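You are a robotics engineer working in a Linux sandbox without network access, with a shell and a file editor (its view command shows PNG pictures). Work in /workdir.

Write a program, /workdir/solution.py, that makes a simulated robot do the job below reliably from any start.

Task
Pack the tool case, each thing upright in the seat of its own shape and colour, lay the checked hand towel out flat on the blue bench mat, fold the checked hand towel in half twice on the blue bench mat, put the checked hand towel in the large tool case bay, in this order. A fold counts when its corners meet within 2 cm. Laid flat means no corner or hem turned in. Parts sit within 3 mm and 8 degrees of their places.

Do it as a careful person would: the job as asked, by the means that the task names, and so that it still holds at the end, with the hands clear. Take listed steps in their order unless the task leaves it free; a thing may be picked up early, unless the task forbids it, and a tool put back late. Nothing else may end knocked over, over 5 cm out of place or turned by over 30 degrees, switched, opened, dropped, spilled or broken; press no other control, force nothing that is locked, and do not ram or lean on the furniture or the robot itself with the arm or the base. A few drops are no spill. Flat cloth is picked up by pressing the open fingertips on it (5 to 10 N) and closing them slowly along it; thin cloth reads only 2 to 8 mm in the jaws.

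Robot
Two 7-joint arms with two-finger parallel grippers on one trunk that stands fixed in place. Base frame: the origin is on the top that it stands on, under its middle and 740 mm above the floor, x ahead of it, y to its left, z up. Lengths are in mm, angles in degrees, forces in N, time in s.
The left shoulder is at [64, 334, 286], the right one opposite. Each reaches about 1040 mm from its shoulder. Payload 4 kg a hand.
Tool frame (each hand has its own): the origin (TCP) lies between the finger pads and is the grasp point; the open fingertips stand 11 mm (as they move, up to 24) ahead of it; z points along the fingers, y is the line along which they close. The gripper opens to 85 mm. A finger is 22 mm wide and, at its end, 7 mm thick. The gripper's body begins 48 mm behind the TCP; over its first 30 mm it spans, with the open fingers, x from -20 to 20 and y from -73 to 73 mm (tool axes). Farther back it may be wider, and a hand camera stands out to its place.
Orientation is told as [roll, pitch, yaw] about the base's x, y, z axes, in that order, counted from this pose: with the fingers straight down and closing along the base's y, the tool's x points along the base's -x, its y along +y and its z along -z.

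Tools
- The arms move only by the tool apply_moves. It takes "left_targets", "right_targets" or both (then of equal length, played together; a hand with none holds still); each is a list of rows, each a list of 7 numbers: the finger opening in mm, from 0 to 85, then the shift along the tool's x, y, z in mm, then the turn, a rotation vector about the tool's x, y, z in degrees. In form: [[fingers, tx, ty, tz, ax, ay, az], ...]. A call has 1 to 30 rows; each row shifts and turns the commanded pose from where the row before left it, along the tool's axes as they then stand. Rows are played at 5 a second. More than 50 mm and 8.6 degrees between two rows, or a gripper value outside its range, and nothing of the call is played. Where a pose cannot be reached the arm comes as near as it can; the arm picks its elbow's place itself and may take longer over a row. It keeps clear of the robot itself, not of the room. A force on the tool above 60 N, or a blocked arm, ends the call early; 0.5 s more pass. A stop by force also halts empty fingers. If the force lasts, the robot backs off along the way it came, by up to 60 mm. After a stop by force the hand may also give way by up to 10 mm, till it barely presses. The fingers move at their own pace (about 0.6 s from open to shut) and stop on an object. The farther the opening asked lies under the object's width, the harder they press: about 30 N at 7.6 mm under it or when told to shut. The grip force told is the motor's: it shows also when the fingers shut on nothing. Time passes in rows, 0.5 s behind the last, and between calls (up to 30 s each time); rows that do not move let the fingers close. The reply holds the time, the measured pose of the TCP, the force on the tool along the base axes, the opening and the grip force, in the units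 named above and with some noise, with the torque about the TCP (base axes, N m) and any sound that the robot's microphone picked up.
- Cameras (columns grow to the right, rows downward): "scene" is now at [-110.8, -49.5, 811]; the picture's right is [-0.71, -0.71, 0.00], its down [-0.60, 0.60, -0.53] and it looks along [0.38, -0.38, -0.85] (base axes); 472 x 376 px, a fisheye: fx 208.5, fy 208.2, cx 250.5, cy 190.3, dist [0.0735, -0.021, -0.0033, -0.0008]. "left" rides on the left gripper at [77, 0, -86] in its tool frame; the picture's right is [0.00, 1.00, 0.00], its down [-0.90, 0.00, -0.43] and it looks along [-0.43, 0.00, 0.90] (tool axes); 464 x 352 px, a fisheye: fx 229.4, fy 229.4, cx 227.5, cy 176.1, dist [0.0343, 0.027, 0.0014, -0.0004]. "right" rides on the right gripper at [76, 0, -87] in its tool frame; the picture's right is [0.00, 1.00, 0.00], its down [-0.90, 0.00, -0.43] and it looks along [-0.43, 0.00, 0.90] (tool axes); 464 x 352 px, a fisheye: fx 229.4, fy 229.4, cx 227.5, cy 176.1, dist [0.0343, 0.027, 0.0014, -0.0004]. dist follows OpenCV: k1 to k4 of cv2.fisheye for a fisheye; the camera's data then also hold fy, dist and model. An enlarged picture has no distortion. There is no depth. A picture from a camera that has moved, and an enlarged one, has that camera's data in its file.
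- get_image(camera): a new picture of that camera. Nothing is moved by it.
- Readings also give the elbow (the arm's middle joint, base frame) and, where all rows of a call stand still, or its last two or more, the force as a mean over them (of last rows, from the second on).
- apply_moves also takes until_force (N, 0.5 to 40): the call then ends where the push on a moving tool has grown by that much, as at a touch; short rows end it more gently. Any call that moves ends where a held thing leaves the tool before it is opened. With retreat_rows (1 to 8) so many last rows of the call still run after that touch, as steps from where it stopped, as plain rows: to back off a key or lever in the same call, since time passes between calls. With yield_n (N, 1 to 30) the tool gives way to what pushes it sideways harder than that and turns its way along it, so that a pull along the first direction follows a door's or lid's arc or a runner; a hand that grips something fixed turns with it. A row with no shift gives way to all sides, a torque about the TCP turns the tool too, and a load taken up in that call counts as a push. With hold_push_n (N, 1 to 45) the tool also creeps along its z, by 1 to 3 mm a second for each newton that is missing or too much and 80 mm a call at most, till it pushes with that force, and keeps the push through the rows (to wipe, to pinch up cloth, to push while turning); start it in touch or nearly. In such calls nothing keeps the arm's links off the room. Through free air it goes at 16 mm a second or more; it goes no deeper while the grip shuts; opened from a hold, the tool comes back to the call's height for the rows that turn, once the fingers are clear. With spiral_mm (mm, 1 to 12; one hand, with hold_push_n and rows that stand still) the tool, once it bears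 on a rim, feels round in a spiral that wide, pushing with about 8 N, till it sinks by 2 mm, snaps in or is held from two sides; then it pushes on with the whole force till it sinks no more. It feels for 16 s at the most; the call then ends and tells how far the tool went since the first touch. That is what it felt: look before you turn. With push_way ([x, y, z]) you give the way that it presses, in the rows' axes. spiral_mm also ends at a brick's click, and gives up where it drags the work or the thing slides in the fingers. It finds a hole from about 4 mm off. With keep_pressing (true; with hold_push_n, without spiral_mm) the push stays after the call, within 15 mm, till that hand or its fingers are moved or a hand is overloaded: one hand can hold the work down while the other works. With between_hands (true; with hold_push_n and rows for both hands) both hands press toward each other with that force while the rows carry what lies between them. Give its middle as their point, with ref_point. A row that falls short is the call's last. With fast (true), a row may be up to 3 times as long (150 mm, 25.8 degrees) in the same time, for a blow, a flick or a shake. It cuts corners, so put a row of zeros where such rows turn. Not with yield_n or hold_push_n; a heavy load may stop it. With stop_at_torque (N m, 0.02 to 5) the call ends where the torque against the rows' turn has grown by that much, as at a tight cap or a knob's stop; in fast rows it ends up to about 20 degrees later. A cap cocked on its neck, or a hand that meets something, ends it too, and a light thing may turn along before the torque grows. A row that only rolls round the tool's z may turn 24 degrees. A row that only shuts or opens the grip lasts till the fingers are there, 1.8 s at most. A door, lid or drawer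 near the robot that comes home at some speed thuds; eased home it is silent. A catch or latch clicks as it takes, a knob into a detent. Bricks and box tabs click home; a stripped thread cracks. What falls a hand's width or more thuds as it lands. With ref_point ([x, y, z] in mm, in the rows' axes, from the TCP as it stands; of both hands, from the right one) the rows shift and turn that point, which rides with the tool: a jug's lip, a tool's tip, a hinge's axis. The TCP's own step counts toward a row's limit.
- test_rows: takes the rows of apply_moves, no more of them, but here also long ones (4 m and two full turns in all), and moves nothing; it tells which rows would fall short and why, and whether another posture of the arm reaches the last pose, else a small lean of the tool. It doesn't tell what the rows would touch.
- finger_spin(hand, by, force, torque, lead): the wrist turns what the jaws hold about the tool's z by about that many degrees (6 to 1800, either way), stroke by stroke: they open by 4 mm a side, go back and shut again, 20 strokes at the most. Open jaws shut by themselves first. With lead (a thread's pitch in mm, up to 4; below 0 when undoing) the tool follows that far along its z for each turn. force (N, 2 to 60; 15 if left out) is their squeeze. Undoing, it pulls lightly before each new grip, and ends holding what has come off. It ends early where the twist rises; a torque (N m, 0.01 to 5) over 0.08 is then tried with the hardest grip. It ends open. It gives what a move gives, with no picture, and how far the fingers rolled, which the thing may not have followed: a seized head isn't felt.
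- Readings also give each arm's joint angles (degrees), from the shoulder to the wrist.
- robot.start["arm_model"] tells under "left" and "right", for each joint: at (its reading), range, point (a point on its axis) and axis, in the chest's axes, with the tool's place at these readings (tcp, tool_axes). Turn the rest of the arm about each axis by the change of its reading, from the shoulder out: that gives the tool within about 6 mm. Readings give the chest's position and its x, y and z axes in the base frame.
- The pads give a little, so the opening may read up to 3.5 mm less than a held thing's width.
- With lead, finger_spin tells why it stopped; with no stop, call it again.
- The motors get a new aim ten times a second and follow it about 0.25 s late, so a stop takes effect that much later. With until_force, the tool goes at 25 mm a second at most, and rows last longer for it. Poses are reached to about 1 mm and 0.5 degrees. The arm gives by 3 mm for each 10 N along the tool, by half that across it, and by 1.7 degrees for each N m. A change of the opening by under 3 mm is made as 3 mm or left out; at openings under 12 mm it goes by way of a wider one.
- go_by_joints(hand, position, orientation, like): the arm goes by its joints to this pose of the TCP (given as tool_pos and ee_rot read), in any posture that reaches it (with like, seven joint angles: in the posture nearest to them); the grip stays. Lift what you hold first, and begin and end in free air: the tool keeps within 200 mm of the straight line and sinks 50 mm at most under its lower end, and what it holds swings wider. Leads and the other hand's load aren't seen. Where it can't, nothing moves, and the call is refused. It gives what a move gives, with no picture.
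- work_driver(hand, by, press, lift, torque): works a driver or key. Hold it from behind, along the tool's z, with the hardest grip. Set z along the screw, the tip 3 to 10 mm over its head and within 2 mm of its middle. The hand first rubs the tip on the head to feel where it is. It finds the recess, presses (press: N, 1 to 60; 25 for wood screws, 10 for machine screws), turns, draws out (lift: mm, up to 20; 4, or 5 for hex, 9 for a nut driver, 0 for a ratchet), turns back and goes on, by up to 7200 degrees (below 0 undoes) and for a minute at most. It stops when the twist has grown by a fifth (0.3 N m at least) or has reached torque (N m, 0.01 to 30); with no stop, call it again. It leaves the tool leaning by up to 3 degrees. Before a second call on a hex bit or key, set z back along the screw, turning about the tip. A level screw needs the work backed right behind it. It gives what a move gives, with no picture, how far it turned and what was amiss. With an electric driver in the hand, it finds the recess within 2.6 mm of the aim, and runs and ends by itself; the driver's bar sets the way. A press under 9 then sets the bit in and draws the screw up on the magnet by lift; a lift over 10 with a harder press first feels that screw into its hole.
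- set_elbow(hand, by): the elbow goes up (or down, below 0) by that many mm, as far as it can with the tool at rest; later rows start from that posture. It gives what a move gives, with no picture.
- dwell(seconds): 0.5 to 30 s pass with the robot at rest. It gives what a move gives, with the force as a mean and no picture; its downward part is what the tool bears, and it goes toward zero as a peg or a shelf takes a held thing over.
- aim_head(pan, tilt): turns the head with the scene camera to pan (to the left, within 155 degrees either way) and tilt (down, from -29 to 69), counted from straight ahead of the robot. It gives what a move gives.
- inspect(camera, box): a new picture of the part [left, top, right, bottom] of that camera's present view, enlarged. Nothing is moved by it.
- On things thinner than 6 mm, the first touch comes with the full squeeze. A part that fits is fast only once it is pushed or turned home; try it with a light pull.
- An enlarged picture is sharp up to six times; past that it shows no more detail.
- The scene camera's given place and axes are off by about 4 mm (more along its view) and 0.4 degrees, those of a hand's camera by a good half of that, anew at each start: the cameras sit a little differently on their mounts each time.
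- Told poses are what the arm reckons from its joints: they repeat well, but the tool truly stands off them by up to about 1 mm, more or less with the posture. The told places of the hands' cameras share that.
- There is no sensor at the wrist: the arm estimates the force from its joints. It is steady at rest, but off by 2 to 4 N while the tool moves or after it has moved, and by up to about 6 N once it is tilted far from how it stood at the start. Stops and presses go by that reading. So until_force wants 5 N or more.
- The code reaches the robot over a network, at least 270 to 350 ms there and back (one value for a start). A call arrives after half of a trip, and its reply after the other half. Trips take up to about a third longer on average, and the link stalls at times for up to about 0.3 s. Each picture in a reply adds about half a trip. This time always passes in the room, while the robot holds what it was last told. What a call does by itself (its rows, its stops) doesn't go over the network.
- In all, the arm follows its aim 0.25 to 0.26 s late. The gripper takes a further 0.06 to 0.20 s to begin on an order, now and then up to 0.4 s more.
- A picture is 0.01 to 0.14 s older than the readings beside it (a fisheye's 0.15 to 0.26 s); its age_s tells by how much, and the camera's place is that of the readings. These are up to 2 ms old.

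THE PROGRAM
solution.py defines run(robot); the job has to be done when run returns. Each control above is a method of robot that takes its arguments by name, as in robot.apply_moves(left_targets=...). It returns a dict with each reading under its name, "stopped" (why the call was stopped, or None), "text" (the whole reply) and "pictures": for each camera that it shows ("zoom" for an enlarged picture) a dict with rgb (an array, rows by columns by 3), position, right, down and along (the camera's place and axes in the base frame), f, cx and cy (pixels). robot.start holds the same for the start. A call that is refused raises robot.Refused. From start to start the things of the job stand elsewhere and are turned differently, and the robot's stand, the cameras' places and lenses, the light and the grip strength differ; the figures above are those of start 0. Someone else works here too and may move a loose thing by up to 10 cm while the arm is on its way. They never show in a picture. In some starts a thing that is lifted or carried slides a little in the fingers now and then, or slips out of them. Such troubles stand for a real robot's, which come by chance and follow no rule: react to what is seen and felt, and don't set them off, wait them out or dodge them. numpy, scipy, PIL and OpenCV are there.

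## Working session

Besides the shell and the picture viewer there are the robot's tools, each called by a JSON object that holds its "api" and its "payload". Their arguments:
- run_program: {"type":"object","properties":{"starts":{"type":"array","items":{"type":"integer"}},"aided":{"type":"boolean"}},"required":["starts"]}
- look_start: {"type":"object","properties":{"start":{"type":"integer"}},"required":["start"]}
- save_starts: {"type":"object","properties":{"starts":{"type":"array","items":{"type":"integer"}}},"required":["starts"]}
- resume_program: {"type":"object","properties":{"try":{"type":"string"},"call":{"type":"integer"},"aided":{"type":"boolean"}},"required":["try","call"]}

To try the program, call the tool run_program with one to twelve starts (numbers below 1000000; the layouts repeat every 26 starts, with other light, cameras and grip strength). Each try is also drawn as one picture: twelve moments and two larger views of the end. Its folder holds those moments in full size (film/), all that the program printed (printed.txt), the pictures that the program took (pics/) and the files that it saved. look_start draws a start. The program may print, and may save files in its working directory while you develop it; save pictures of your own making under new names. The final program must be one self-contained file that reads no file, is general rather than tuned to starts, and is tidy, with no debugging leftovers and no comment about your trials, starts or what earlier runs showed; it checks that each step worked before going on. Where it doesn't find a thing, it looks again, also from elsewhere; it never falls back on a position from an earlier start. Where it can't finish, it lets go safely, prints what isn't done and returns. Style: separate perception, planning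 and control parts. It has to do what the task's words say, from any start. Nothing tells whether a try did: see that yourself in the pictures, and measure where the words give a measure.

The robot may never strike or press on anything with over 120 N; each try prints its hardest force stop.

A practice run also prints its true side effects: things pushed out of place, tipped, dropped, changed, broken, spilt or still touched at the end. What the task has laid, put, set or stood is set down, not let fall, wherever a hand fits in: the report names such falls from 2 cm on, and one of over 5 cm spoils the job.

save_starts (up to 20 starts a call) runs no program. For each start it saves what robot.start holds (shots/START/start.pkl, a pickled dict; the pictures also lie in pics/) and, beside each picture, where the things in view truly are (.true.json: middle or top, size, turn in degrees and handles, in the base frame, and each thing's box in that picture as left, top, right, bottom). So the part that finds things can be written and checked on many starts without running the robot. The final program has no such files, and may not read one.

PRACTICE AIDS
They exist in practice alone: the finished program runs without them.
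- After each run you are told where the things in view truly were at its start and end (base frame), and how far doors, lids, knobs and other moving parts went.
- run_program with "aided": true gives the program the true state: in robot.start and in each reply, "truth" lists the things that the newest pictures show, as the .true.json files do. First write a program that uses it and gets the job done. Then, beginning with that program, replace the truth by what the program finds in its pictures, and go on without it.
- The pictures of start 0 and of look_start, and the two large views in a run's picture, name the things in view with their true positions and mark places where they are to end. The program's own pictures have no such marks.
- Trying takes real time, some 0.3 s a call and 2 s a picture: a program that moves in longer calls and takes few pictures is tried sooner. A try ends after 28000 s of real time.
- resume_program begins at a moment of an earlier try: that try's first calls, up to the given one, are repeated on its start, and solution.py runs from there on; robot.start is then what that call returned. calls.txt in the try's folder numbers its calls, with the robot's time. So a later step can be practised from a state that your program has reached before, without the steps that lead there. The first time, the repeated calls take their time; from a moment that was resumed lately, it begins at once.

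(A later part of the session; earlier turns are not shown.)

View /workdir/view/a.png

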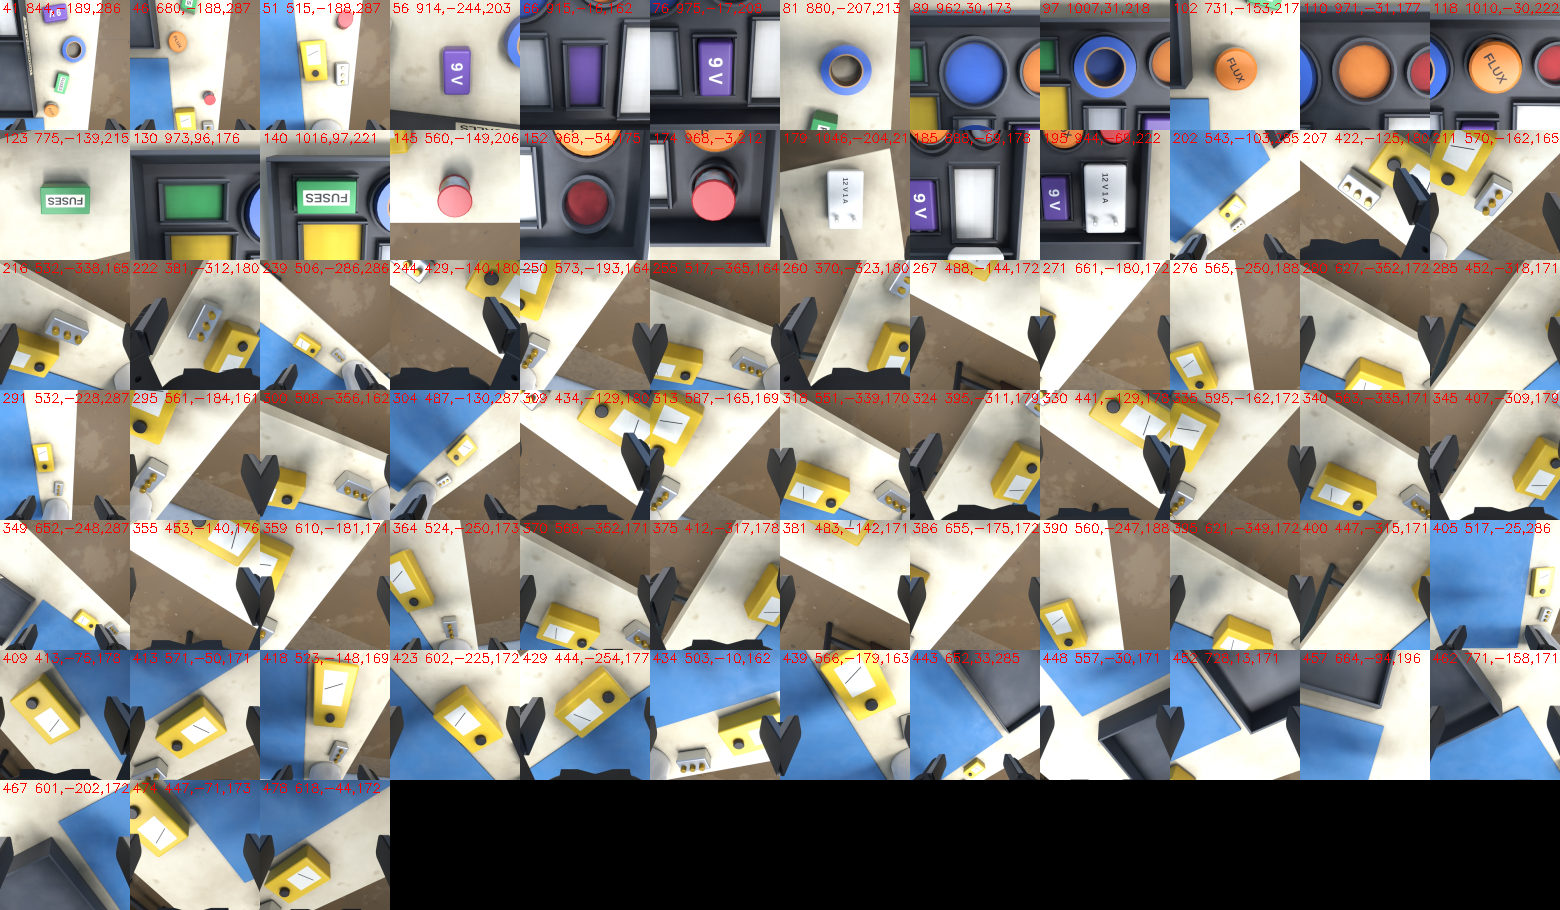

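```bash
cd /workdir && wc -l src/*.py && cat src/h_pack.py
```

```text
   206 src/a_base.py
   192 src/b_see.py
   255 src/c_things.py
   219 src/c_tumbled.py
   213 src/d_towel_see.py
   177 src/e_plan.py
   130 src/e_righting.py
   264 src/f_towel_plan.py
   170 src/g_control.py
   455 src/h_pack.py
   228 src/i_towel.py
    74 src/j_fold.py
    61 src/k_towel_job.py
    33 src/z_run.py
  2677 total


# =============================================================================
# The job: finding the way round the bench, and packing the case
# =============================================================================

class Bench:
    """What has been seen on the bench. The right hand works at the case."""

    def __init__(self, arms):
        self.arms = arms
        self.mat = self.case = None

    def survey(self):
        if not self.mat:
            self.find_mat()
        self.park("left")
        self.find_case()

    def find_mat(self):
        for pan in (None, -45, 0, -90, 45, 90):
            if pan is not None:
                self.arms.robot.aim_head(pan=pan, tilt=55)
            view = self.arms.wide_view("scene")
            mat = find_large(view, MAT, (0, 0), 2000)
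            if mat:
                mat = fit_thing(view, mat, 10.0, 4.0)
                yaw = mat.yaw + (180 if mat.at @ unit(mat.yaw) < 0 else 0)
                self.arms.set_frame(yaw)
                self.mat = replace(mat, at=turned(mat.at, -yaw), yaw=0.0)
                return
        raise Trouble("the blue mat is not to be seen")

    def park(self, hand):
        """Draw a hand back, high up before its shoulder."""
        arms, reach = self.arms, self.arms.reach[hand]
        spot = at_height(reach.shoulder[:2] + (260, 20 if hand == "left" else -30), 330)
        if norm(arms.pose(hand).at - spot) > 10:
            arms.go({hand: over(arms.pose(hand), reach.unwound(Pose(spot, 180.0, grip=arms.grip[hand])), 100)})
        arms.raise_elbow(hand)

    def go_to_look(self, spot, z, psi=180.0, hand="right"):
        """Bring the hand's camera to look down on a spot; False if it can't get there."""
        arms, reach = self.arms, self.arms.reach[hand]
        pose = reach.eased(reach.unwound(Pose(at_height(spot, z), psi, grip=arms.grip[hand])))
        path = over(arms.pose(hand), pose)
        if norm(spot - reach.shoulder[:2]) < 150 or not arms.can({hand: path}):
            return False
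        arms.go({hand: path})
        arms.raise_elbow(hand)
        return True

    def find_case(self):
        """Find the case and its seats; seeing them from all sides also shows how the camera sits."""
        arms = self.arms
        for offset in ((300, -75), (450, -75), (300, 75), (0, -200)):
            if not self.go_to_look(self.mat.outward(offset), 330, 270):
                continue
            view = arms.wide_view("right")
            body = find_large(view, CASE, view.position[:2], 1000)
            seats = find_seats(view, body) if body else {}
            if len(seats) >= 3:
                break
        else:
            raise Trouble("the tool case is not to be seen")
        overview, middle = view, np.mean([seat.at for seat in seats.values()], 0)
        seats.update(find_seats(arms.close_view("right", middle, 160, CASE_FLOOR), body))
        sights = []
        for offset, z, psi in (((0, 0), 150, 270), ((-25, 60), 110, 190), ((-25, -60), 110, 170), ((0, 0), 150, 90)):
            if self.go_to_look(middle + offset, z, psi):
                view = arms.close_view("right", middle + offset, z, CASE_FLOOR)
                if len(seats) < len(KINDS):
                    seats = {**find_seats(view, body), **seats}
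                sights.append((view, {kind: fit_seat(view, seat, 6.0) for kind, seat in seats.items()
                                      if shows_seat(view, seat)}))
        error, middles = mount_error(sights)
        arms.camera_error["right"] = error
        overview = overview.corrected(error)
        self.mat = fit_thing(overview, self.mat, 15.0, 2.5)
        self.case = Case(fit_thing(overview, body, 15.0, 4.0),
                         {kind: replace(seats[kind], at=at) for kind, at in middles.items()})

    def find_case_again(self, empty):
        """Look where the case has got to, by its body and by the seats that are empty."""
        case = self.case
        if not self.go_to_look(case.body.at - (110, 40), 330, 270):
            raise Trouble("the case is out of reach")
        view = self.arms.wide_view("right")
        body = find_large(view, CASE, case.body.at, 700)
        if not body:
            raise Trouble("the case is not to be seen")
        body = fit_thing(view, body, 15.0, 4.0)
        case.body = replace(body, yaw=case.body.yaw + wrap(body.yaw - case.body.yaw, 180))
        seats = [seat for kind, seat in find_seats(view, body).items()
                 if kind in empty and seat.score > 0.45 and norm(seat.at - case.seat(kind).at) < 8]
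        if seats:
            case.follow(seats)

    def foot_at(self, point):
        if self.case.body.beyond(point) < 0:
            return CASE_FLOOR
        return MAT.height if self.mat.beyond(point) < 0 else 0.0


class Packer:
    """Packs the parts into their seats, one by one, and checks each.

    A part is loose (it stands upright at a known place), astray (it was last near a spot, in any attitude) or packed.
    """

    def __init__(self, bench):
        self.bench, self.arms, self.reach = bench, bench.arms, bench.arms.reach["right"]
        self.loose, self.astray, self.packed = {}, {}, set()
        self.tries, self.troubles = dict.fromkeys(KINDS, 0), dict.fromkeys(KINDS, 0)
        self.rescuer = Rescuer(self)
        self.look_ways = cycle((180.0, 230.0, 130.0))

    def run(self):
        self.search([kind for kind in self.unpacked() if kind not in self.astray])
        self.pack_all()
        self.review()
        self.pack_all()

    def unpacked(self):
        return [kind for kind in KINDS if kind in self.bench.case.layout and kind not in self.packed]

    def pack_all(self):
        while left := [kind for kind in self.unpacked() if self.tries[kind] < 14 and self.troubles[kind] < 6]:
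            kind = min(left, key=lambda kind: self.awkwardness(kind) + 4 * self.troubles[kind])
            self.tries[kind] += 1
            try:
                (self.rescuer.step if kind in self.astray else self.pack)(kind)
            except Trouble as trouble:
                print(f"{kind.name}: {trouble}")
                self.troubles[kind] += 1
                in_hand = Placed(kind, self.arms.pose("right").at[:2])
                self.astray[kind] = self.astray.get(kind) or self.loose.pop(kind, in_hand)
                self.arms.let_go("right")

    # ---- looking for parts

    def search_spots(self):
        """Lines of spots along the bench, from the case toward the robot."""
        mat, case = self.bench.mat, self.bench.case.body
        far = mat.inward(case.at)[0] + CASE.length / 2 - 70
        spots = [mat.outward([x, y]) for y in (-MAT.width / 2 - 65, -70, 90)
                 for x in np.arange(far, -MAT.length / 2, -165)]
        return [spot for spot in spots if spot[0] > self.reach.shoulder[0] + 100]

    def search(self, kinds, near=None):
        """Look along the bench, or outward from a place, till these parts are found."""
        for kind in kinds:
            self.loose.pop(kind, None)
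        spots = self.search_spots()
        if near is not None:
            spots = [near] + sorted(spots, key=lambda spot: norm(spot - near))
        psi = next(self.look_ways)
        for spot in spots:
            if all(kind in self.loose and self.loose[kind].score > 0.55 for kind in kinds):
                return
            if self.bench.go_to_look(spot, 200, psi):
                self.note_parts(self.arms.close_view("right", spot, 140), kinds, spot, 340)

    def note_parts(self, view, kinds, spot, size):
        def ruled_out(part):
            seat = self.bench.case.seat(part.kind)
            taken = [other for other in self.things_but(part.kind) if other.kind.hue is not None
                     or other.kind in self.packed or other.score > part.score]
            return norm(part.at - seat.at) < 12 or any(other.beyond(part.at) < 5 for other in taken)

        for kind in sorted(kinds, key=lambda kind: kind.hue is None):
            part = find_part(view, kind, spot, size, self.bench.foot_at, ruled_out)
            if part and (kind not in self.loose or part.score > self.loose[kind].score):
                self.loose[kind] = part

    # ---- choosing what to do

    def parts_but(self, kind):
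        parts = {**self.loose, **self.astray, **{other: self.bench.case.seat(other) for other in self.packed}}
        return [part for other, part in parts.items() if other is not kind]

    def things_but(self, kind):
        return self.parts_but(kind) + self.bench.case.walls()

    def awkwardness(self, kind):
        """Fallen parts go first, then those on the mat, then low ones; hemmed-in ones wait."""
        if kind in self.astray:
            return -14.0
        if kind not in self.loose:
            return 30.0
        part = self.loose[kind]
        ways = grips(part, self.things_but(kind), self.reach)
        return (ways[0].cost if ways else 25.0) + (-12 if part.foot == MAT.height else 0.7 * KINDS.index(kind))

    def resting_place(self, kind):
        """A free spot on the mat, where a part can be gripped anew."""
        things = self.things_but(kind)
        spots = [self.bench.mat.outward(spot) for spot in ((120, 0), (20, 0), (120, 100), (20, 100), (-80, 100))]
        return Placed(kind, max(spots, key=lambda spot: min(75.0, *(thing.beyond(spot) for thing in things))),
                      0.0, MAT.height)

    def plan(self, part):
        """The best transfer that the arm can make: to the seat, or else to the mat for a new grip."""
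        things = self.things_but(part.kind)
        ways = grips(part, things, self.reach)
        found = transfers(ways, self.bench.case.seat(part.kind), things, self.reach, True)[:8]
        found += [replace(way, cost=way.cost + 1 + 2 * self.tries[part.kind])
                  for way in transfers(ways, self.resting_place(part.kind), things, self.reach, False)[:14]]
        for transfer in sorted(found, key=lambda way: way.cost):
            grip = transfer.grip.pose
            path = over(self.arms.pose("right"), grip.backed(85)) + [grip] + carry_path(transfer, things)
            if self.arms.can({"right": path + [transfer.pose()]}):
                return transfer
        raise Trouble("no grip is in reach")

    # ---- doing it

    def pack(self, kind):
        if kind not in self.loose:
            self.search([kind])
        self.arms.raise_elbow("right")
        transfer = self.approach(kind)
        self.take(transfer)
        if not transfer.seated:
            self.lower(transfer)
            return self.release(transfer)
        aimed = self.aim_at_seat(transfer)
        if aimed and self.insert(aimed):
            self.release(aimed)
            return self.check(aimed)
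        self.put_by(transfer)
        self.bench.find_case_again(self.unpacked())
        raise Trouble("it didn't go into its seat")

    def approach(self, kind):
        """Stand over the part, and make sure that it is still where it was."""
        for _ in range(5):
            if kind not in self.loose:
                raise Trouble("it is not to be seen")
            part = self.loose[kind]
            transfer = self.plan(part)
            self.arms.go({"right": over(self.arms.pose("right"), transfer.grip.pose.backed(85).but(grip=85))})
            view = self.arms.close_view("right", part.at, kind.length / 2 + 35, part.foot + kind.body)
            seen = find_part(view, kind, part.at, kind.length + 70, lambda at: part.foot)
            if not seen:
                self.search([kind], near=part.at)
                continue
            self.loose[kind] = seen
            turn = 0.0 if kind.round else wrap(seen.yaw - part.yaw, 180)
            if norm(seen.at - part.at) < 8 and abs(turn) < 6:
                return replace(transfer, grip=transfer.grip.moved_to(seen), turn=transfer.turn - turn)
        raise Trouble("it doesn't stay in one place")

    def take(self, transfer):
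        arms, grip = self.arms, transfer.grip
        arms.settle("right", grip.pose.shifted(z=grip.part.kind.height + 4))
        if not arms.move({"right": [grip.pose]}, 4.0, until_force=12):
            raise Trouble("the fingers came down on something")
        arms.go({"right": [grip.holding()] * 2})
        if not -6 < arms.width("right") - grip.width < 2:
            raise Trouble("the fingers did not close on it as they should")
        del self.loose[grip.part.kind]
        arms.go({"right": carry_path(transfer, self.things_but(grip.part.kind))}, 35.0)
        self.still_holding(transfer)

    def still_holding(self, transfer):
        if self.arms.width("right") < transfer.grip.width - 7:
            raise Trouble("it slipped out")

    def aim_at_seat(self, transfer):
        """The transfer as it has to be for the seat that is now seen, or None."""
        seat = transfer.place
        view = self.arms.close_view("right", seat.at, seat.kind.length / 2 + 25, CASE_FLOOR)
        seen = fit_seat(view, seat, 6.0, 4.0)
        if seen.score < 0.45:
            return transfer if seen.score > 0.3 else None
        self.bench.case.follow([seen])
        turn = 0.0 if seat.kind.round else seen.yaw - seat.yaw
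        return replace(transfer, place=seen, turn=transfer.turn + turn)

    def lower(self, transfer):
        """Bring the part down till it touches; tells how far above its place that was."""
        arms, pose = self.arms, transfer.pose()
        near = pose.shifted(z=RIM_TOP - CASE_FLOOR + 7)
        if norm((arms.pose("right").at - pose.at)[:2]) > 5:
            arms.go({"right": [pose.but(z=max(arms.pose("right").at[2], near.at[2]))]}, 25.0)
        arms.settle("right", near)
        self.still_holding(transfer)
        arms.move({"right": [pose.shifted(z=-1.0)]}, 1.8, until_force=7)
        self.still_holding(transfer)
        return arms.pose("right").at[2] - pose.at[2]

    def insert(self, transfer):
        """Lower the part to the floor of its seat, feeling for the way past the rim."""
        psi = transfer.pose().psi
        for shift in ((0, 0), (1.8, 0), (-1.8, 0), (0, 1.5), (0, -1.5), (3.6, 0), (-3.6, 0)):
            place = replace(transfer.place, at=transfer.place.at + turned(np.array(shift, float), psi))
            short = self.lower(replace(transfer, place=place))
            if not 6 < short < 12:
                return short < 3
            self.arms.go({"right": [self.arms.pose("right").shifted(z=6)]})
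        return False

    def release(self, transfer):
        opened = self.arms.pose("right").but(grip=transfer.grip.width + 6)
        self.arms.go({"right": [opened, opened, opened.shifted(z=45)]}, 15.0)
        self.loose[transfer.place.kind] = transfer.place

    def put_by(self, transfer):
        """Stand the part that is held on the mat."""
        spot = self.resting_place(transfer.place.kind)
        aside = replace(transfer, place=replace(spot, yaw=transfer.place.yaw), seated=False)
        high = transfer.pose().at[2] + 55
        self.arms.go({"right": [self.arms.pose("right").but(z=high), aside.pose().but(z=high),
                                aside.pose().shifted(z=25)]}, 30.0)
        self.lower(aside)
        self.release(aside)

    def check(self, transfer):
        place, kind = transfer.place, transfer.place.kind
        self.arms.go({"right": [transfer.pose().backed(85).but(grip=85)]})
        view = self.arms.close_view("right", place.at, kind.length / 2 + 25, place.foot + kind.body)
        if not sits_in(view, place, 3.5):
            raise Trouble("it doesn't sit in its seat")
        del self.loose[kind]
        self.packed.add(kind)

    def review(self):
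        """Look over the packed parts from two sides; one that is not seen in its seat is astray."""
        bench = self.bench
        doubtful = [bench.case.seat(kind) for kind in self.packed]
        middle = np.mean([bench.case.seat(kind).at for kind in bench.case.layout], 0)
        for offset, psi in (((-25, 60), 190), ((-25, -60), 170)):
            if doubtful and bench.go_to_look(middle + offset, 110, psi):
                view = self.arms.close_view("right", middle + offset, 120, RIM_TOP)
                doubtful = [seat for seat in doubtful if not sits_in(view, seat, 6.0)]
        for seat in doubtful:
            self.packed.remove(seat.kind)
            self.astray[seat.kind] = seat


class Rescuer:
    """Finds a part that is astray, and stands it upright on the mat, a quarter turn at a time."""

    def __init__(self, packer):
        self.packer, self.bench, self.arms, self.reach = packer, packer.bench, packer.arms, packer.reach

    def step(self, kind):
        packer, bench = self.packer, self.bench
        part = self.locate(kind)
        packer.astray[kind], things = part.bounds(), packer.things_but(kind)
        upright, seat = part.placed(), bench.case.seat(kind)
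        if part.tilt() < 8 and upright.foot < CASE_FLOOR + 3.5 and norm(upright.at - seat.at) < 7:
            del packer.astray[kind]
            return packer.packed.add(kind)
        if part.tilt() < 15 and upright.foot < 8 and bench.mat.beyond(upright.corners()).max() < 0 \
                and grips(upright, things, self.reach):
            return self.stands(upright)
        ways = rightings(part, packer.resting_place(kind), things, [bench.mat, *bench.case.floors()], self.reach)
        for way in ways[:40:4]:
            path = over(self.arms.pose("right"), way.pick.backed(70)) + [way.pick] + righting_path(part, way, things)
            if self.arms.can({"right": path + [way.put]}):
                return self.right(part, way, things)
        self.shove(part, things)

    def stands(self, part):
        del self.packer.astray[part.kind]
        self.packer.loose[part.kind] = replace(part, foot=MAT.height)

    # ---- finding it

    def locate(self, kind):
        """Look where the part was last, then farther off, and examine each trace of it."""
        packer, bench, arms = self.packer, self.bench, self.arms
        last, seat = packer.astray[kind].at, bench.case.seat(kind)
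        examined = []
        for spot in [last, last] + sorted(packer.search_spots(), key=lambda spot: norm(spot - last)):
            if not bench.go_to_look(spot, 200, next(packer.look_ways)):
                continue
            view = arms.close_view("right", spot, 170, 20)
            spots = traces(view, kind, spot, 400, packer.parts_but(kind) + self.look_alikes(kind))
            spots += [place for place in (last, seat.at) if norm(place - spot) < 120]
            guesses = [self.fit([view], kind, place) for place in spots
                       if bench.mat.inward(place)[1] < MAT.width / 2 and norm(place - self.reach.shoulder[:2]) > 150]
            for guess in sorted(guesses, key=lambda guess: -guess.score)[:3]:
                if guess.score > 0.5 and all(norm(guess.middle - part.middle) > 25 for part in examined):
                    examined.append(self.examine(guess))
                    if examined[-1].score > 1.05:
                        break
            best = max(examined, key=lambda part: part.score, default=None)
            if best and best.score > kind.sure:
                return best
        raise Trouble("it is not to be seen")

    def look_alikes(self, kind):
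        """Empty seats and other parts that have this part's colour."""
        packer, case = self.packer, self.bench.case
        seats = [replace(case.seat(other), kind=replace(other, body=0))
                 for other in case.layout if other not in packer.packed]
        return [thing for thing in seats + packer.parts_but(kind) if thing.kind.hue == kind.hue]

    def fit(self, views, kind, spot):
        bench, things = self.bench, self.packer.things_but(kind)
        lowest = min(bench.foot_at(spot + offset) for offset in 15 * unit(np.arange(0, 360, 90)))
        highest = max([MAT.height] + [thing.foot + thing.kind.height for thing in things + bench.case.floors()
                                      if thing.beyond(spot) < kind.length / 2 + 10])
        return fit_tumbled(views, kind, spot, (lowest, highest + 2), things, self.look_alikes(kind))

    def examine(self, guess):
        """Look at a part from above and from four sides."""
        spot, views = guess.middle[:2], []
        for turn, off, z in ((315, 125, 85), (225, 125, 85), (180, 0, 110), (135, 125, 85), (45, 125, 85)):
            psi = turn + heading(spot - self.reach.shoulder[:2])
            if self.bench.go_to_look(spot + (HAND_CAMERA[0] - off) * unit(psi), z, psi):
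                views.append(self.arms.close_view("right", spot, 75, 20))
        return self.fit(views, guess.kind, spot) if len(views) > 2 else replace(guess, score=0.0)

    # ---- moving it

    def right(self, part, way, things):
        arms, astray = self.arms, self.packer.astray
        arms.go({"right": over(arms.pose("right"), way.pick.backed(70))})
        arms.settle("right", way.pick.backed(45))
        if not arms.move({"right": [way.pick]}, 4.0, until_force=12) and norm(arms.pose("right").at - way.pick.at) > 4:
            raise Trouble("the fingers came down on something")
        arms.go({"right": [arms.pose("right").but(grip=way.put.grip)] * 2})
        if not -6 < arms.width("right") - way.width < 3:
            self.release(way.pick.grip)
            raise Trouble("the fingers did not close on it as they should")
        del astray[part.kind]
        arms.go({"right": righting_path(part, way, things)}, 30.0)
        if not arms.holds("right"):
            raise Trouble("it slipped out")
        astray[part.kind] = way.after.bounds()
        arms.move({"right": [way.put.shifted(z=-4)]}, 2.5, until_force=7)
        self.release(way.width + 10)
        if way.after.tilt() < 1:
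            self.stands(way.after.placed())

    def release(self, opening):
        opened = self.arms.pose("right").but(grip=opening)
        self.arms.go({"right": [opened, opened, opened.backed(45), opened.backed(45).but(z=110)]}, 20.0)
        self.arms.go({"right": [self.arms.pose("right").but(grip=85)]})

    def shove(self, part, things):
        """Slide the part clear with the fingertips on its top, or in its hole."""
        arms = self.arms
        pose, shift = shoving(part, things, self.bench.mat.at, self.reach)
        arms.go({"right": over(arms.pose("right"), pose.shifted(z=15))})
        touched = not arms.move({"right": [pose.shifted(z=part.middle[2] - pose.tips()[2])]}, 3.0, until_force=7)
        pushing = dict(hold_push_n=8) if touched else dict(until_force=9)
        arms.move({"right": [arms.pose("right").shifted(*shift)]}, 5.0, **pushing)
        arms.go({"right": [arms.pose("right").but(z=110), arms.pose("right").but(z=110, grip=85)]})
        self.packer.astray[part.kind] = replace(part, middle=part.middle + at_height(shift, 0)).bounds()
        self.bench.find_case_again(self.packer.unpacked())
```

```bash
cd /workdir && cat src/k_towel_job.py && cat src/z_run.py
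```

```text
class TowelJob:
    """Takes the towel through its steps, and looks after each how far it has truly got.

    A step that goes amiss is undone, and the towel is laid flat anew. Each pinch leaves a crease, so the
    checks grow milder as the work goes on; rough holds the steps that have passed only for that.
    """

    STEPS = ("laid flat", "smoothed", "folded once", "folded twice", "put in the bay")
    LOOSE_CORNERS = {3: ((-1, -1), (1, -1)), 4: ((1, -1),), 5: ((-1, -1),)}
    MOST_MOVES = 90

    def __init__(self, bench):
        self.bench, self.hands = bench, TowelHands(bench)
        self.spreader, self.folder = Spreader(self.hands), Folder(self.hands)
        self.done, self.moves, self.rough = 0, 0, set()

    def shows(self, cloth, steps, slack):
        """Whether the towel looks as it should after so many steps."""
        if steps == 5:
            return cloth.lies_stowed(self.bench.case.bay(), slack)
        if not cloth.lies_on(self.bench.mat):
            return False
        if steps == 4:
            return (cloth.lies_folded(TOWEL_LENGTH / 2, np.add([8.0, 11.5], slack))
                    and cloth.layer_edge(ALONG) < 9 + slack)
        if steps == 3:
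            return cloth.lies_folded(TOWEL_LENGTH, 11.5 + slack)
        return cloth.lies_flat(slack + (10.5 if steps == 1 and self.moves < 12 else 13.0))

    def judge(self, cloth, hoped):
        slack = (max(0, self.moves - 22) / 12) ** 2
        self.done = next((steps for steps in (hoped, self.done, 1) if steps and self.shows(cloth, steps, slack)), 0)
        self.rough = {steps for steps in self.rough if steps < self.done}
        if self.done and not self.shows(cloth, self.done, 0.0):
            self.rough.add(self.done)

    def step(self, cloth, amiss):
        """Do the next step, or undo the one that went amiss; tells the middle and radius of the place to look at."""
        if self.done == 0:
            return self.spreader.run(cloth, self.LOOSE_CORNERS.get(amiss, ())), 280.0
        self.spreader.done = []
        fold, radius = ((self.folder.smooth_corners, 280.0), (self.folder.fold_lengthwise, 220.0),
                        (self.folder.fold_across, 140.0), (self.folder.stow, 140.0))[self.done - 1]
        return fold(cloth), radius

    def run(self):
        place, hoped = (), 1
        while True:
            cloth = self.hands.look(*place)
            self.judge(cloth, hoped)
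            if self.done == len(self.STEPS) or self.moves == self.MOST_MOVES:
                return
            self.moves += 1
            try:
                place, hoped = self.step(cloth, hoped), self.done + 1
            except Trouble as trouble:
                print(f"towel, to be {self.STEPS[self.done]}: {trouble}")
                self.hands.give_up()
                place, hoped = (cloth.middle, 240.0), 1


# =============================================================================
# The job as a whole
# =============================================================================

def persist(arms, step):
    """Try a step up to three times, with the hands drawn back in between; tells whether it came to its end."""
    for _ in range(3):
        try:
            step()
            return True
        except (Trouble, arms.robot.Refused) as trouble:
            print(trouble)
        for hand in HANDS:
            with suppress(Trouble):
                arms.let_go(hand)
    return False


def run(robot):
    arms = Arms(robot)
    bench = Bench(arms)
    if not persist(arms, bench.survey):
        print("Not done: the case is not packed, and the towel is not laid flat, folded or put in the bay.")
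        return
    packer, towel = Packer(bench), TowelJob(bench)
    persist(arms, packer.run)
    persist(arms, towel.run)
    undone = [f"the {kind.name} is not packed" for kind in KINDS if kind not in packer.packed]
    undone += [f"the towel may be only roughly {towel.STEPS[steps - 1]}" for steps in sorted(towel.rough)]
    undone += [f"the towel is not {step}" for step in towel.STEPS[towel.done:]]
    print(f"Not done: {'; '.join(undone)}." if undone else "The case is packed, and the folded towel lies in its bay.")
```

```bash
cd /workdir && cat src/i_towel.py src/j_fold.py
```

```text
# =============================================================================
# The job: spreading, folding and stowing the towel
# =============================================================================

class TowelHands:
    """Looks at the towel, pinches it and lets it go."""

    def __init__(self, bench):
        self.bench, self.arms = bench, bench.arms
        self.far_side = bench.mat.at[1] + MAT.width / 2 + 190

    def find(self):
        """Find the towel in a wide picture, from over the mat or from beside it."""
        mat = self.bench.mat
        for offset in ((230, 200), (60, 100), (230, -100), (400, 200), (-100, 200)):
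            if self.bench.go_to_look(mat.outward(offset), 350):
                cloth = Cloth.find(self.arms.wide_view("right"), mat.outward([100, 70]), 900, mat)
                if cloth and cloth.spread > 0.08:
                    return cloth.middle, 170.0
        raise Trouble("the towel is not to be seen")

    def look(self, middle=None, radius=280.0):
        """The whole towel from above, with the hands out of the way."""
        self.bench.park("left")
        for _ in range(4):
            if middle is None:
                middle, radius = self.find()
            psi, cloth = 270 if radius > 180 else 180, None
            spot = np.minimum(middle + 0.2 * radius * unit(psi), [np.inf, self.far_side - 110])
            if self.bench.go_to_look(spot, 340, psi):
                view = self.arms.close_view("right", middle, radius + 20)
                cloth = Cloth.find(view, middle, 2 * radius + 120, self.bench.mat)
            if cloth and cloth.whole:
                self.far_side = max(self.far_side, cloth.outline[:, 1].max() - 40)
                return cloth
            middle, radius = (cloth.middle, min(300.0, radius + 60)) if cloth else (None, None)
        raise Trouble("the towel can't be seen whole")

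    def second_view(self, cloth):
        """Another picture of the towel, from beside the first."""
        pose = self.arms.pose("right")
        if not any(self.bench.go_to_look(pose.at[:2] + (side * 190, 60), 340, pose.psi) for side in (1, -1)):
            raise Trouble("it can't be seen from the side")
        return self.arms.close_view("right", cloth.middle, norm(cloth.outline - cloth.middle).max() + 20)

    def pinch_pose(self, pinch, flip=0):
        z = self.bench.foot_at(pinch.at) + tip_reach(pinch.opening) + 2
        return Pose(at_height(pinch.at, z), pinch.ridge + flip, grip=pinch.opening)

    def has_room(self, pose):
        points = pose.at + np.vstack(hand_solids(pose.grip)) @ pose.axes().T
        things = self.bench.case.walls() + [self.bench.case.seat(kind) for kind in self.bench.case.layout]
        return max(points[:, 1].max(), pose.at[1] + 60) < self.far_side and clearance(pose, things) > 3

    def hover(self, poses):
        """The right hand goes first, since it stands over the towel."""
        arms = self.arms
        poses = {hand: arms.reach[hand].unwound(pose) for hand, pose in poses.items()}
        if "right" in poses:
            arms.go({"right": [poses["right"].backed(90)]})
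            arms.raise_elbow("right")
        if "left" in poses:
            arms.tuck_left_elbow()
            arms.go({"left": [poses["left"].backed(90)]})
            arms.tuck_left_elbow()

    def correction(self, hand, pinch):
        """How far a pinch's tip lies from where it was seen before, by a look from close by."""
        tip = pinch.tip
        cloth = Cloth.find(self.arms.close_view(hand, tip.at, 75), tip.at, 200, self.bench.mat)
        shifts = [other.at - tip.at for other in cloth.tips if other.inward @ tip.inward > 0.7] if cloth else []
        shift = min(shifts, key=norm, default=None)
        if shift is not None and norm(shift) < 22:
            return shift
        if cloth and cloth.covers(pinch.at[None])[0] and cloth.turned_in(pinch.at) < 40:
            return np.zeros(2)
        raise Trouble("it is not where it was")

    def sighted(self, hand, hold):
        """The hold, by its edge as the hand's camera sees it from close by."""
        cloth = Cloth.find(self.arms.close_view(hand, hold.edge, 60), hold.edge, 160, self.bench.mat, 6.0)
        depth = cloth.depth_to_edge(hold.edge, hold.inward) if cloth else None
        if depth is None or abs(depth) > 15:
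            raise Trouble("its edge is not where it was")
        return replace(hold, edge=hold.edge + depth * hold.inward)

    def touch(self, poses):
        """Bring the open fingertips down on the cloth."""
        poses = {hand: self.arms.reach[hand].unwound(pose) for hand, pose in poses.items()}
        self.arms.go({hand: [pose.shifted(z=22)] for hand, pose in poses.items()})
        self.arms.move({hand: [pose.shifted(z=-1)] for hand, pose in poses.items()}, 5.0, until_force=10)

    def pinch(self, poses):
        """Press lightly and close along the cloth, which takes up one layer or an edge."""
        arms = self.arms
        self.touch(poses)
        arms.move({hand: [arms.pose(hand)] * 4 + [arms.pose(hand).but(grip=0)] * 3 for hand in poses}, hold_push_n=7)
        self.still_holding(poses)

    def press(self, poses, push):
        """Pin the cloth under the open fingertips."""
        self.touch(poses)
        self.arms.move({hand: [self.arms.pose(hand)] * 4 for hand in poses}, hold_push_n=push, keep_pressing=True)

    def gather(self, hand, push, inward=np.zeros(2)):
        """Close the pressed fingers slowly. The finger that stands inward stays there, and the other one stays low."""
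        pose, rows = self.arms.pose(hand), []
        for grip in np.linspace(pose.grip, 12, int(pose.grip / 5) - 1):
            tips, lean = pose.opened(grip, inward).tips(), pose.lean + 5 * (1 - grip / pose.grip) * inward
            rows.append(Pose.by_tips(tips[:2], tips[2], pose.psi, lean, grip))
        self.arms.move({hand: [pose] * 3 + rows + [rows[-1].but(grip=0)] * 3}, hold_push_n=push)
        self.still_holding([hand])

    def lift_off(self, hands):
        for _ in range(2):
            if self.arms.move({hand: [self.arms.pose(hand).but(z=120)] for hand in hands}, 25.0):
                break

    def still_holding(self, hands):
        if any(self.arms.width(hand) < 1.5 for hand in hands):
            raise Trouble("the fingers hold no cloth")

    def in_reach(self, hand, path):
        return [self.arms.reach[hand].eased(pose, 12.0) for pose in path]

    def carry(self, paths, step):
        self.arms.go({hand: self.in_reach(hand, path) for hand, path in paths.items()}, step)
        self.still_holding(paths)

    def lay(self, ends, laying, step=20.0):
        """Lift what is pinched, lay it down, and let it go."""
        paths = {hand: laying.path(self.arms.pose(hand), end) for hand, end in ends.items()}
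        self.carry({hand: path[:3] for hand, path in paths.items()}, step)
        self.arms.rest()
        self.carry({hand: path[3:6] for hand, path in paths.items()}, 14.0)
        self.carry({hand: path[6:] for hand, path in paths.items()}, step)
        self.release(ends)

    def release(self, hands):
        """Open and withdraw; a leaning hand keeps its lower finger still, then draws it from under the cloth."""
        opening, leaving = {}, {}
        for hand in hands:
            pose = self.arms.pose(hand)
            _, across, along = pose.axes().T
            upper = across * np.clip(2.5 * across[2], -1, 1)
            opening[hand] = [pose.shifted(*(upper * grip / 2)).but(grip=grip) for grip in (17.0, 34.0, 34.0)]
            clear = opening[hand][-1].shifted(*(-35 * upper[:2] - 12 * along[:2]), 35 - 20 * norm(upper))
            leaving[hand] = [clear, clear.but(z=max(clear.at[2], 130))]
        self.arms.move(opening)
        for _ in range(2):
            if self.arms.move(leaving, 22.0):
                break

    def give_up(self):
        """Set down on the mat whatever is still held, and open the hands."""
        arms, mat = self.arms, self.bench.mat
        shut = {hand: arms.pose(hand) for hand in HANDS if arms.grip[hand] == 0}
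        if any(arms.width(hand) > 1.5 and pose.at[2] > 60 for hand, pose in shut.items()):
            middle = np.mean([pose.at[:2] for pose in shut.values()], 0)
            shift = mat.outward([0, 60]) - middle
            arms.move({hand: [pose.shifted(z=40), pose.shifted(*shift, 40)] for hand, pose in shut.items()}, 25.0)
            low = {hand: self.in_reach(hand, [pose.shifted(*shift).but(z=50)]) for hand, pose in shut.items()}
            arms.move(low, 25.0)
        self.release([hand for hand in HANDS if hand in shut or arms.pose(hand).at[2] < 100] or ["right"])


class Spreader:
    """Opens the towel out by hanging it from its corners and laying it down again."""

    def __init__(self, hands):
        self.hands, self.bench, self.arms = hands, hands.bench, hands.arms
        self.missed, self.done = [], []

    def run(self, cloth, loose=()):
        """Move the towel once; tells where it should then lie. If it is folded, loose tells the ways to its corners."""
        slides = sliding(cloth, self.bench.mat)
        if slides:
            return self.slide(slides)
        choices = holds(cloth, self.bench.mat, self.missed, self.done)
        hold, poses, ends, laying = self.plan((peelings(cloth, loose) if loose else []) + choices)
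        self.missed += [pinch.tip.at for pinch in hold.pinches if pinch.tip]
        self.hands.hover(poses)
        shifts = {hand: self.hands.correction(hand, pinch) if pinch.tip else np.zeros(2)
                  for hand, pinch in zip(poses, hold.pinches)}
        self.hands.pinch({hand: pose.shifted(*shifts[hand]) for hand, pose in poses.items()})
        self.hands.lay(ends, laying, 30.0)
        self.missed, self.done = [], self.done + [hold.name]
        return np.mean([end.at[:2] for end in ends.values()], 0) + laying.hang / 2 * laying.trailing

    def plan(self, choices):
        """The most promising hold that the arms can make, with the hands' poses at its start and its end."""
        for hold in choices:
            hold = replace(hold, pinches=sorted(hold.pinches, key=lambda pinch: pinch.at @ [1, -0.5]))
            places, laying = spreading(hold, self.bench.mat)
            turn = wrap(heading(laying.trailing) - heading(hold.body))
            poses, ends, paths = {}, {}, {}
            for hand, pinch, place in zip(HANDS[-len(places):], hold.pinches, places):
                reach, options = self.arms.reach[hand], []
                for flip in (0, 180):
                    pose = reach.unwound(self.hands.pinch_pose(pinch, flip))
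                    end = Pose.by_tips(place, MAT.height, pose.psi + turn)
                    path = self.hands.in_reach(hand, laying.path(pose, end))
                    winding = max(abs(reach.winding(step)) for step in path)
                    if arm_cost(reach, pose) < np.inf and winding < 168 and self.hands.has_room(pose):
                        options.append((max(arm_cost(reach, pose), winding / 100), pose, end, path))
                if options:
                    _, poses[hand], ends[hand], paths[hand] = min(options, key=lambda option: option[0])
            if len(poses) == len(places) and self.arms.can(
                    {hand: [poses[hand].but(z=110), poses[hand]] + paths[hand] for hand in poses}):
                return hold, poses, ends, laying
        raise Trouble("no hold on it is in reach")

    def slide(self, slides):
        """Draw the towel onto the mat under the fingertips; what is turned under at its far side rolls out."""
        arms = self.arms
        poses = {hand: Pose.by_tips(start, MAT.height + 2, 180.0, grip=16.0) for hand, (start, _) in slides.items()}
        self.hands.hover(poses)
        self.hands.touch(poses)
        rows = {}
        for hand, (start, end) in slides.items():
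            pose = arms.pose(hand)
            path = [pose.shifted(*step) for step in np.linspace(0, end - start, 7)]
            rows[hand] = [pose] * 3 + self.hands.in_reach(hand, path)
        arms.move(rows, 14.0, hold_push_n=6)
        self.hands.lift_off(slides)
        return self.bench.mat.at


class Folder:
    """Folds the towel by lifting it along its middle, and stows it. Each step tells where it then lies."""

    def __init__(self, hands):
        self.hands, self.bench, self.arms = hands, hands.bench, hands.arms

    def smooth_corners(self, cloth):
        """Corners keep the curl that a pinch has given them; the near ones will lie outside, and would turn over.

        One that is rounded off by more than its height is arched down, and is left alone.
        """
        corners, curls = cloth.corners(ALONG), cloth.curls(self.hands.second_view(cloth))
        for index in (0, 1):
            if curls[index] >= max(5.0, cloth.turned_in(corners[index])):
                self.uncurl(*uncurling(corners, index))
        return cloth.middle

    def uncurl(self, hand, pose, inward):
        """Pin a corner's point, push it in till the cloth behind it arches, and draw it out again."""
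        arms, hands = self.arms, self.hands
        pose = arms.reach[hand].unwound(pose)
        hands.hover({hand: pose})
        arms.go({hand: [pose.shifted(*(9 * inward), 26)]})
        arms.move({hand: [pose.shifted(z=-1)]}, 5.0, until_force=10)
        pose = arms.pose(hand)
        closings = (0, 0, 0, 0, 4, 9, 13, 18, 22, 22, 22, 22, 15, 7, 0, 0, 0)
        arms.move({hand: [pose.opened(pose.grip - closing, inward) for closing in closings]}, hold_push_n=8)
        hands.lift_off([hand])

    def fold_lengthwise(self, cloth):
        hands, holds = self.hands, first_fold(cloth)
        hands.hover({hand: hold.pose() for hand, hold in holds.items()})
        holds = {hand: hands.sighted(hand, hold) for hand, hold in holds.items()}
        hands.pinch({hand: hold.pose() for hand, hold in holds.items()})
        return self.lay(*first_laying(holds, self.bench.mat))

    def fold_across(self, cloth):
        """The fold is raised at the spine first: only then do both layers rise between the fingers at the hems."""
        arms, hands, hems, rise = self.arms, self.hands, second_fold(cloth), 55.0
        hands.hover({"left": spine_hold(hems).pose().shifted(*(-35 * hems.inward), 10), "right": hems.pose()})
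        hems = hands.sighted("right", hems)
        hands.press({"left": spine_hold(hems).pose(), "right": hems.pose()}, 11.0)
        apart = (arms.pose("left").tips() - arms.pose("right").tips())[:2] @ hems.inward
        hands.gather("left", 11.0)
        spine, start = arms.pose("left"), arms.pose("right")
        inward = (np.sqrt(apart ** 2 - rise ** 2) - apart) * hems.inward
        hands.carry({"left": [spine.shifted(z=10), spine.shifted(*inward, rise)]}, 15.0)
        for _ in range(3):
            hands.gather("right", 24.0)
            hands.carry({"left": [spine.shifted(z=rise)], "right": [arms.pose("right").shifted(z=rise)]}, 15.0)
            if arms.width("right") > 3.0:
                break
            arms.move({"left": [spine.shifted(*inward, rise)] * 2,
                       "right": [start.shifted(z=24).but(grip=0), start.shifted(z=18)]}, 15.0)
            hands.press({"right": start}, 11.0)
        return self.lay(*second_laying(apart, self.bench.mat))

    def lay(self, ends, laying):
        self.hands.lay(ends, laying)
        return np.mean([end.tips()[:2] for end in ends.values()], 0) + 0.43 * laying.hang * laying.trailing

    def stow(self, cloth):
        hands, hold = self.hands, packet_hold(cloth)
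        hands.hover({"right": hold.pose()})
        hold = hands.sighted("right", hold)
        hands.press({"right": hold.pose()}, 10.0)
        hands.gather("right", 25.0, hold.inward)
        way, down = into_bay(self.arms.pose("right"), hold.inward, self.bench.case)
        hands.carry({"right": way}, 20.0)
        hands.carry({"right": down}, 14.0)
        hands.release(["right"])
        return self.bench.case.bay().at
```

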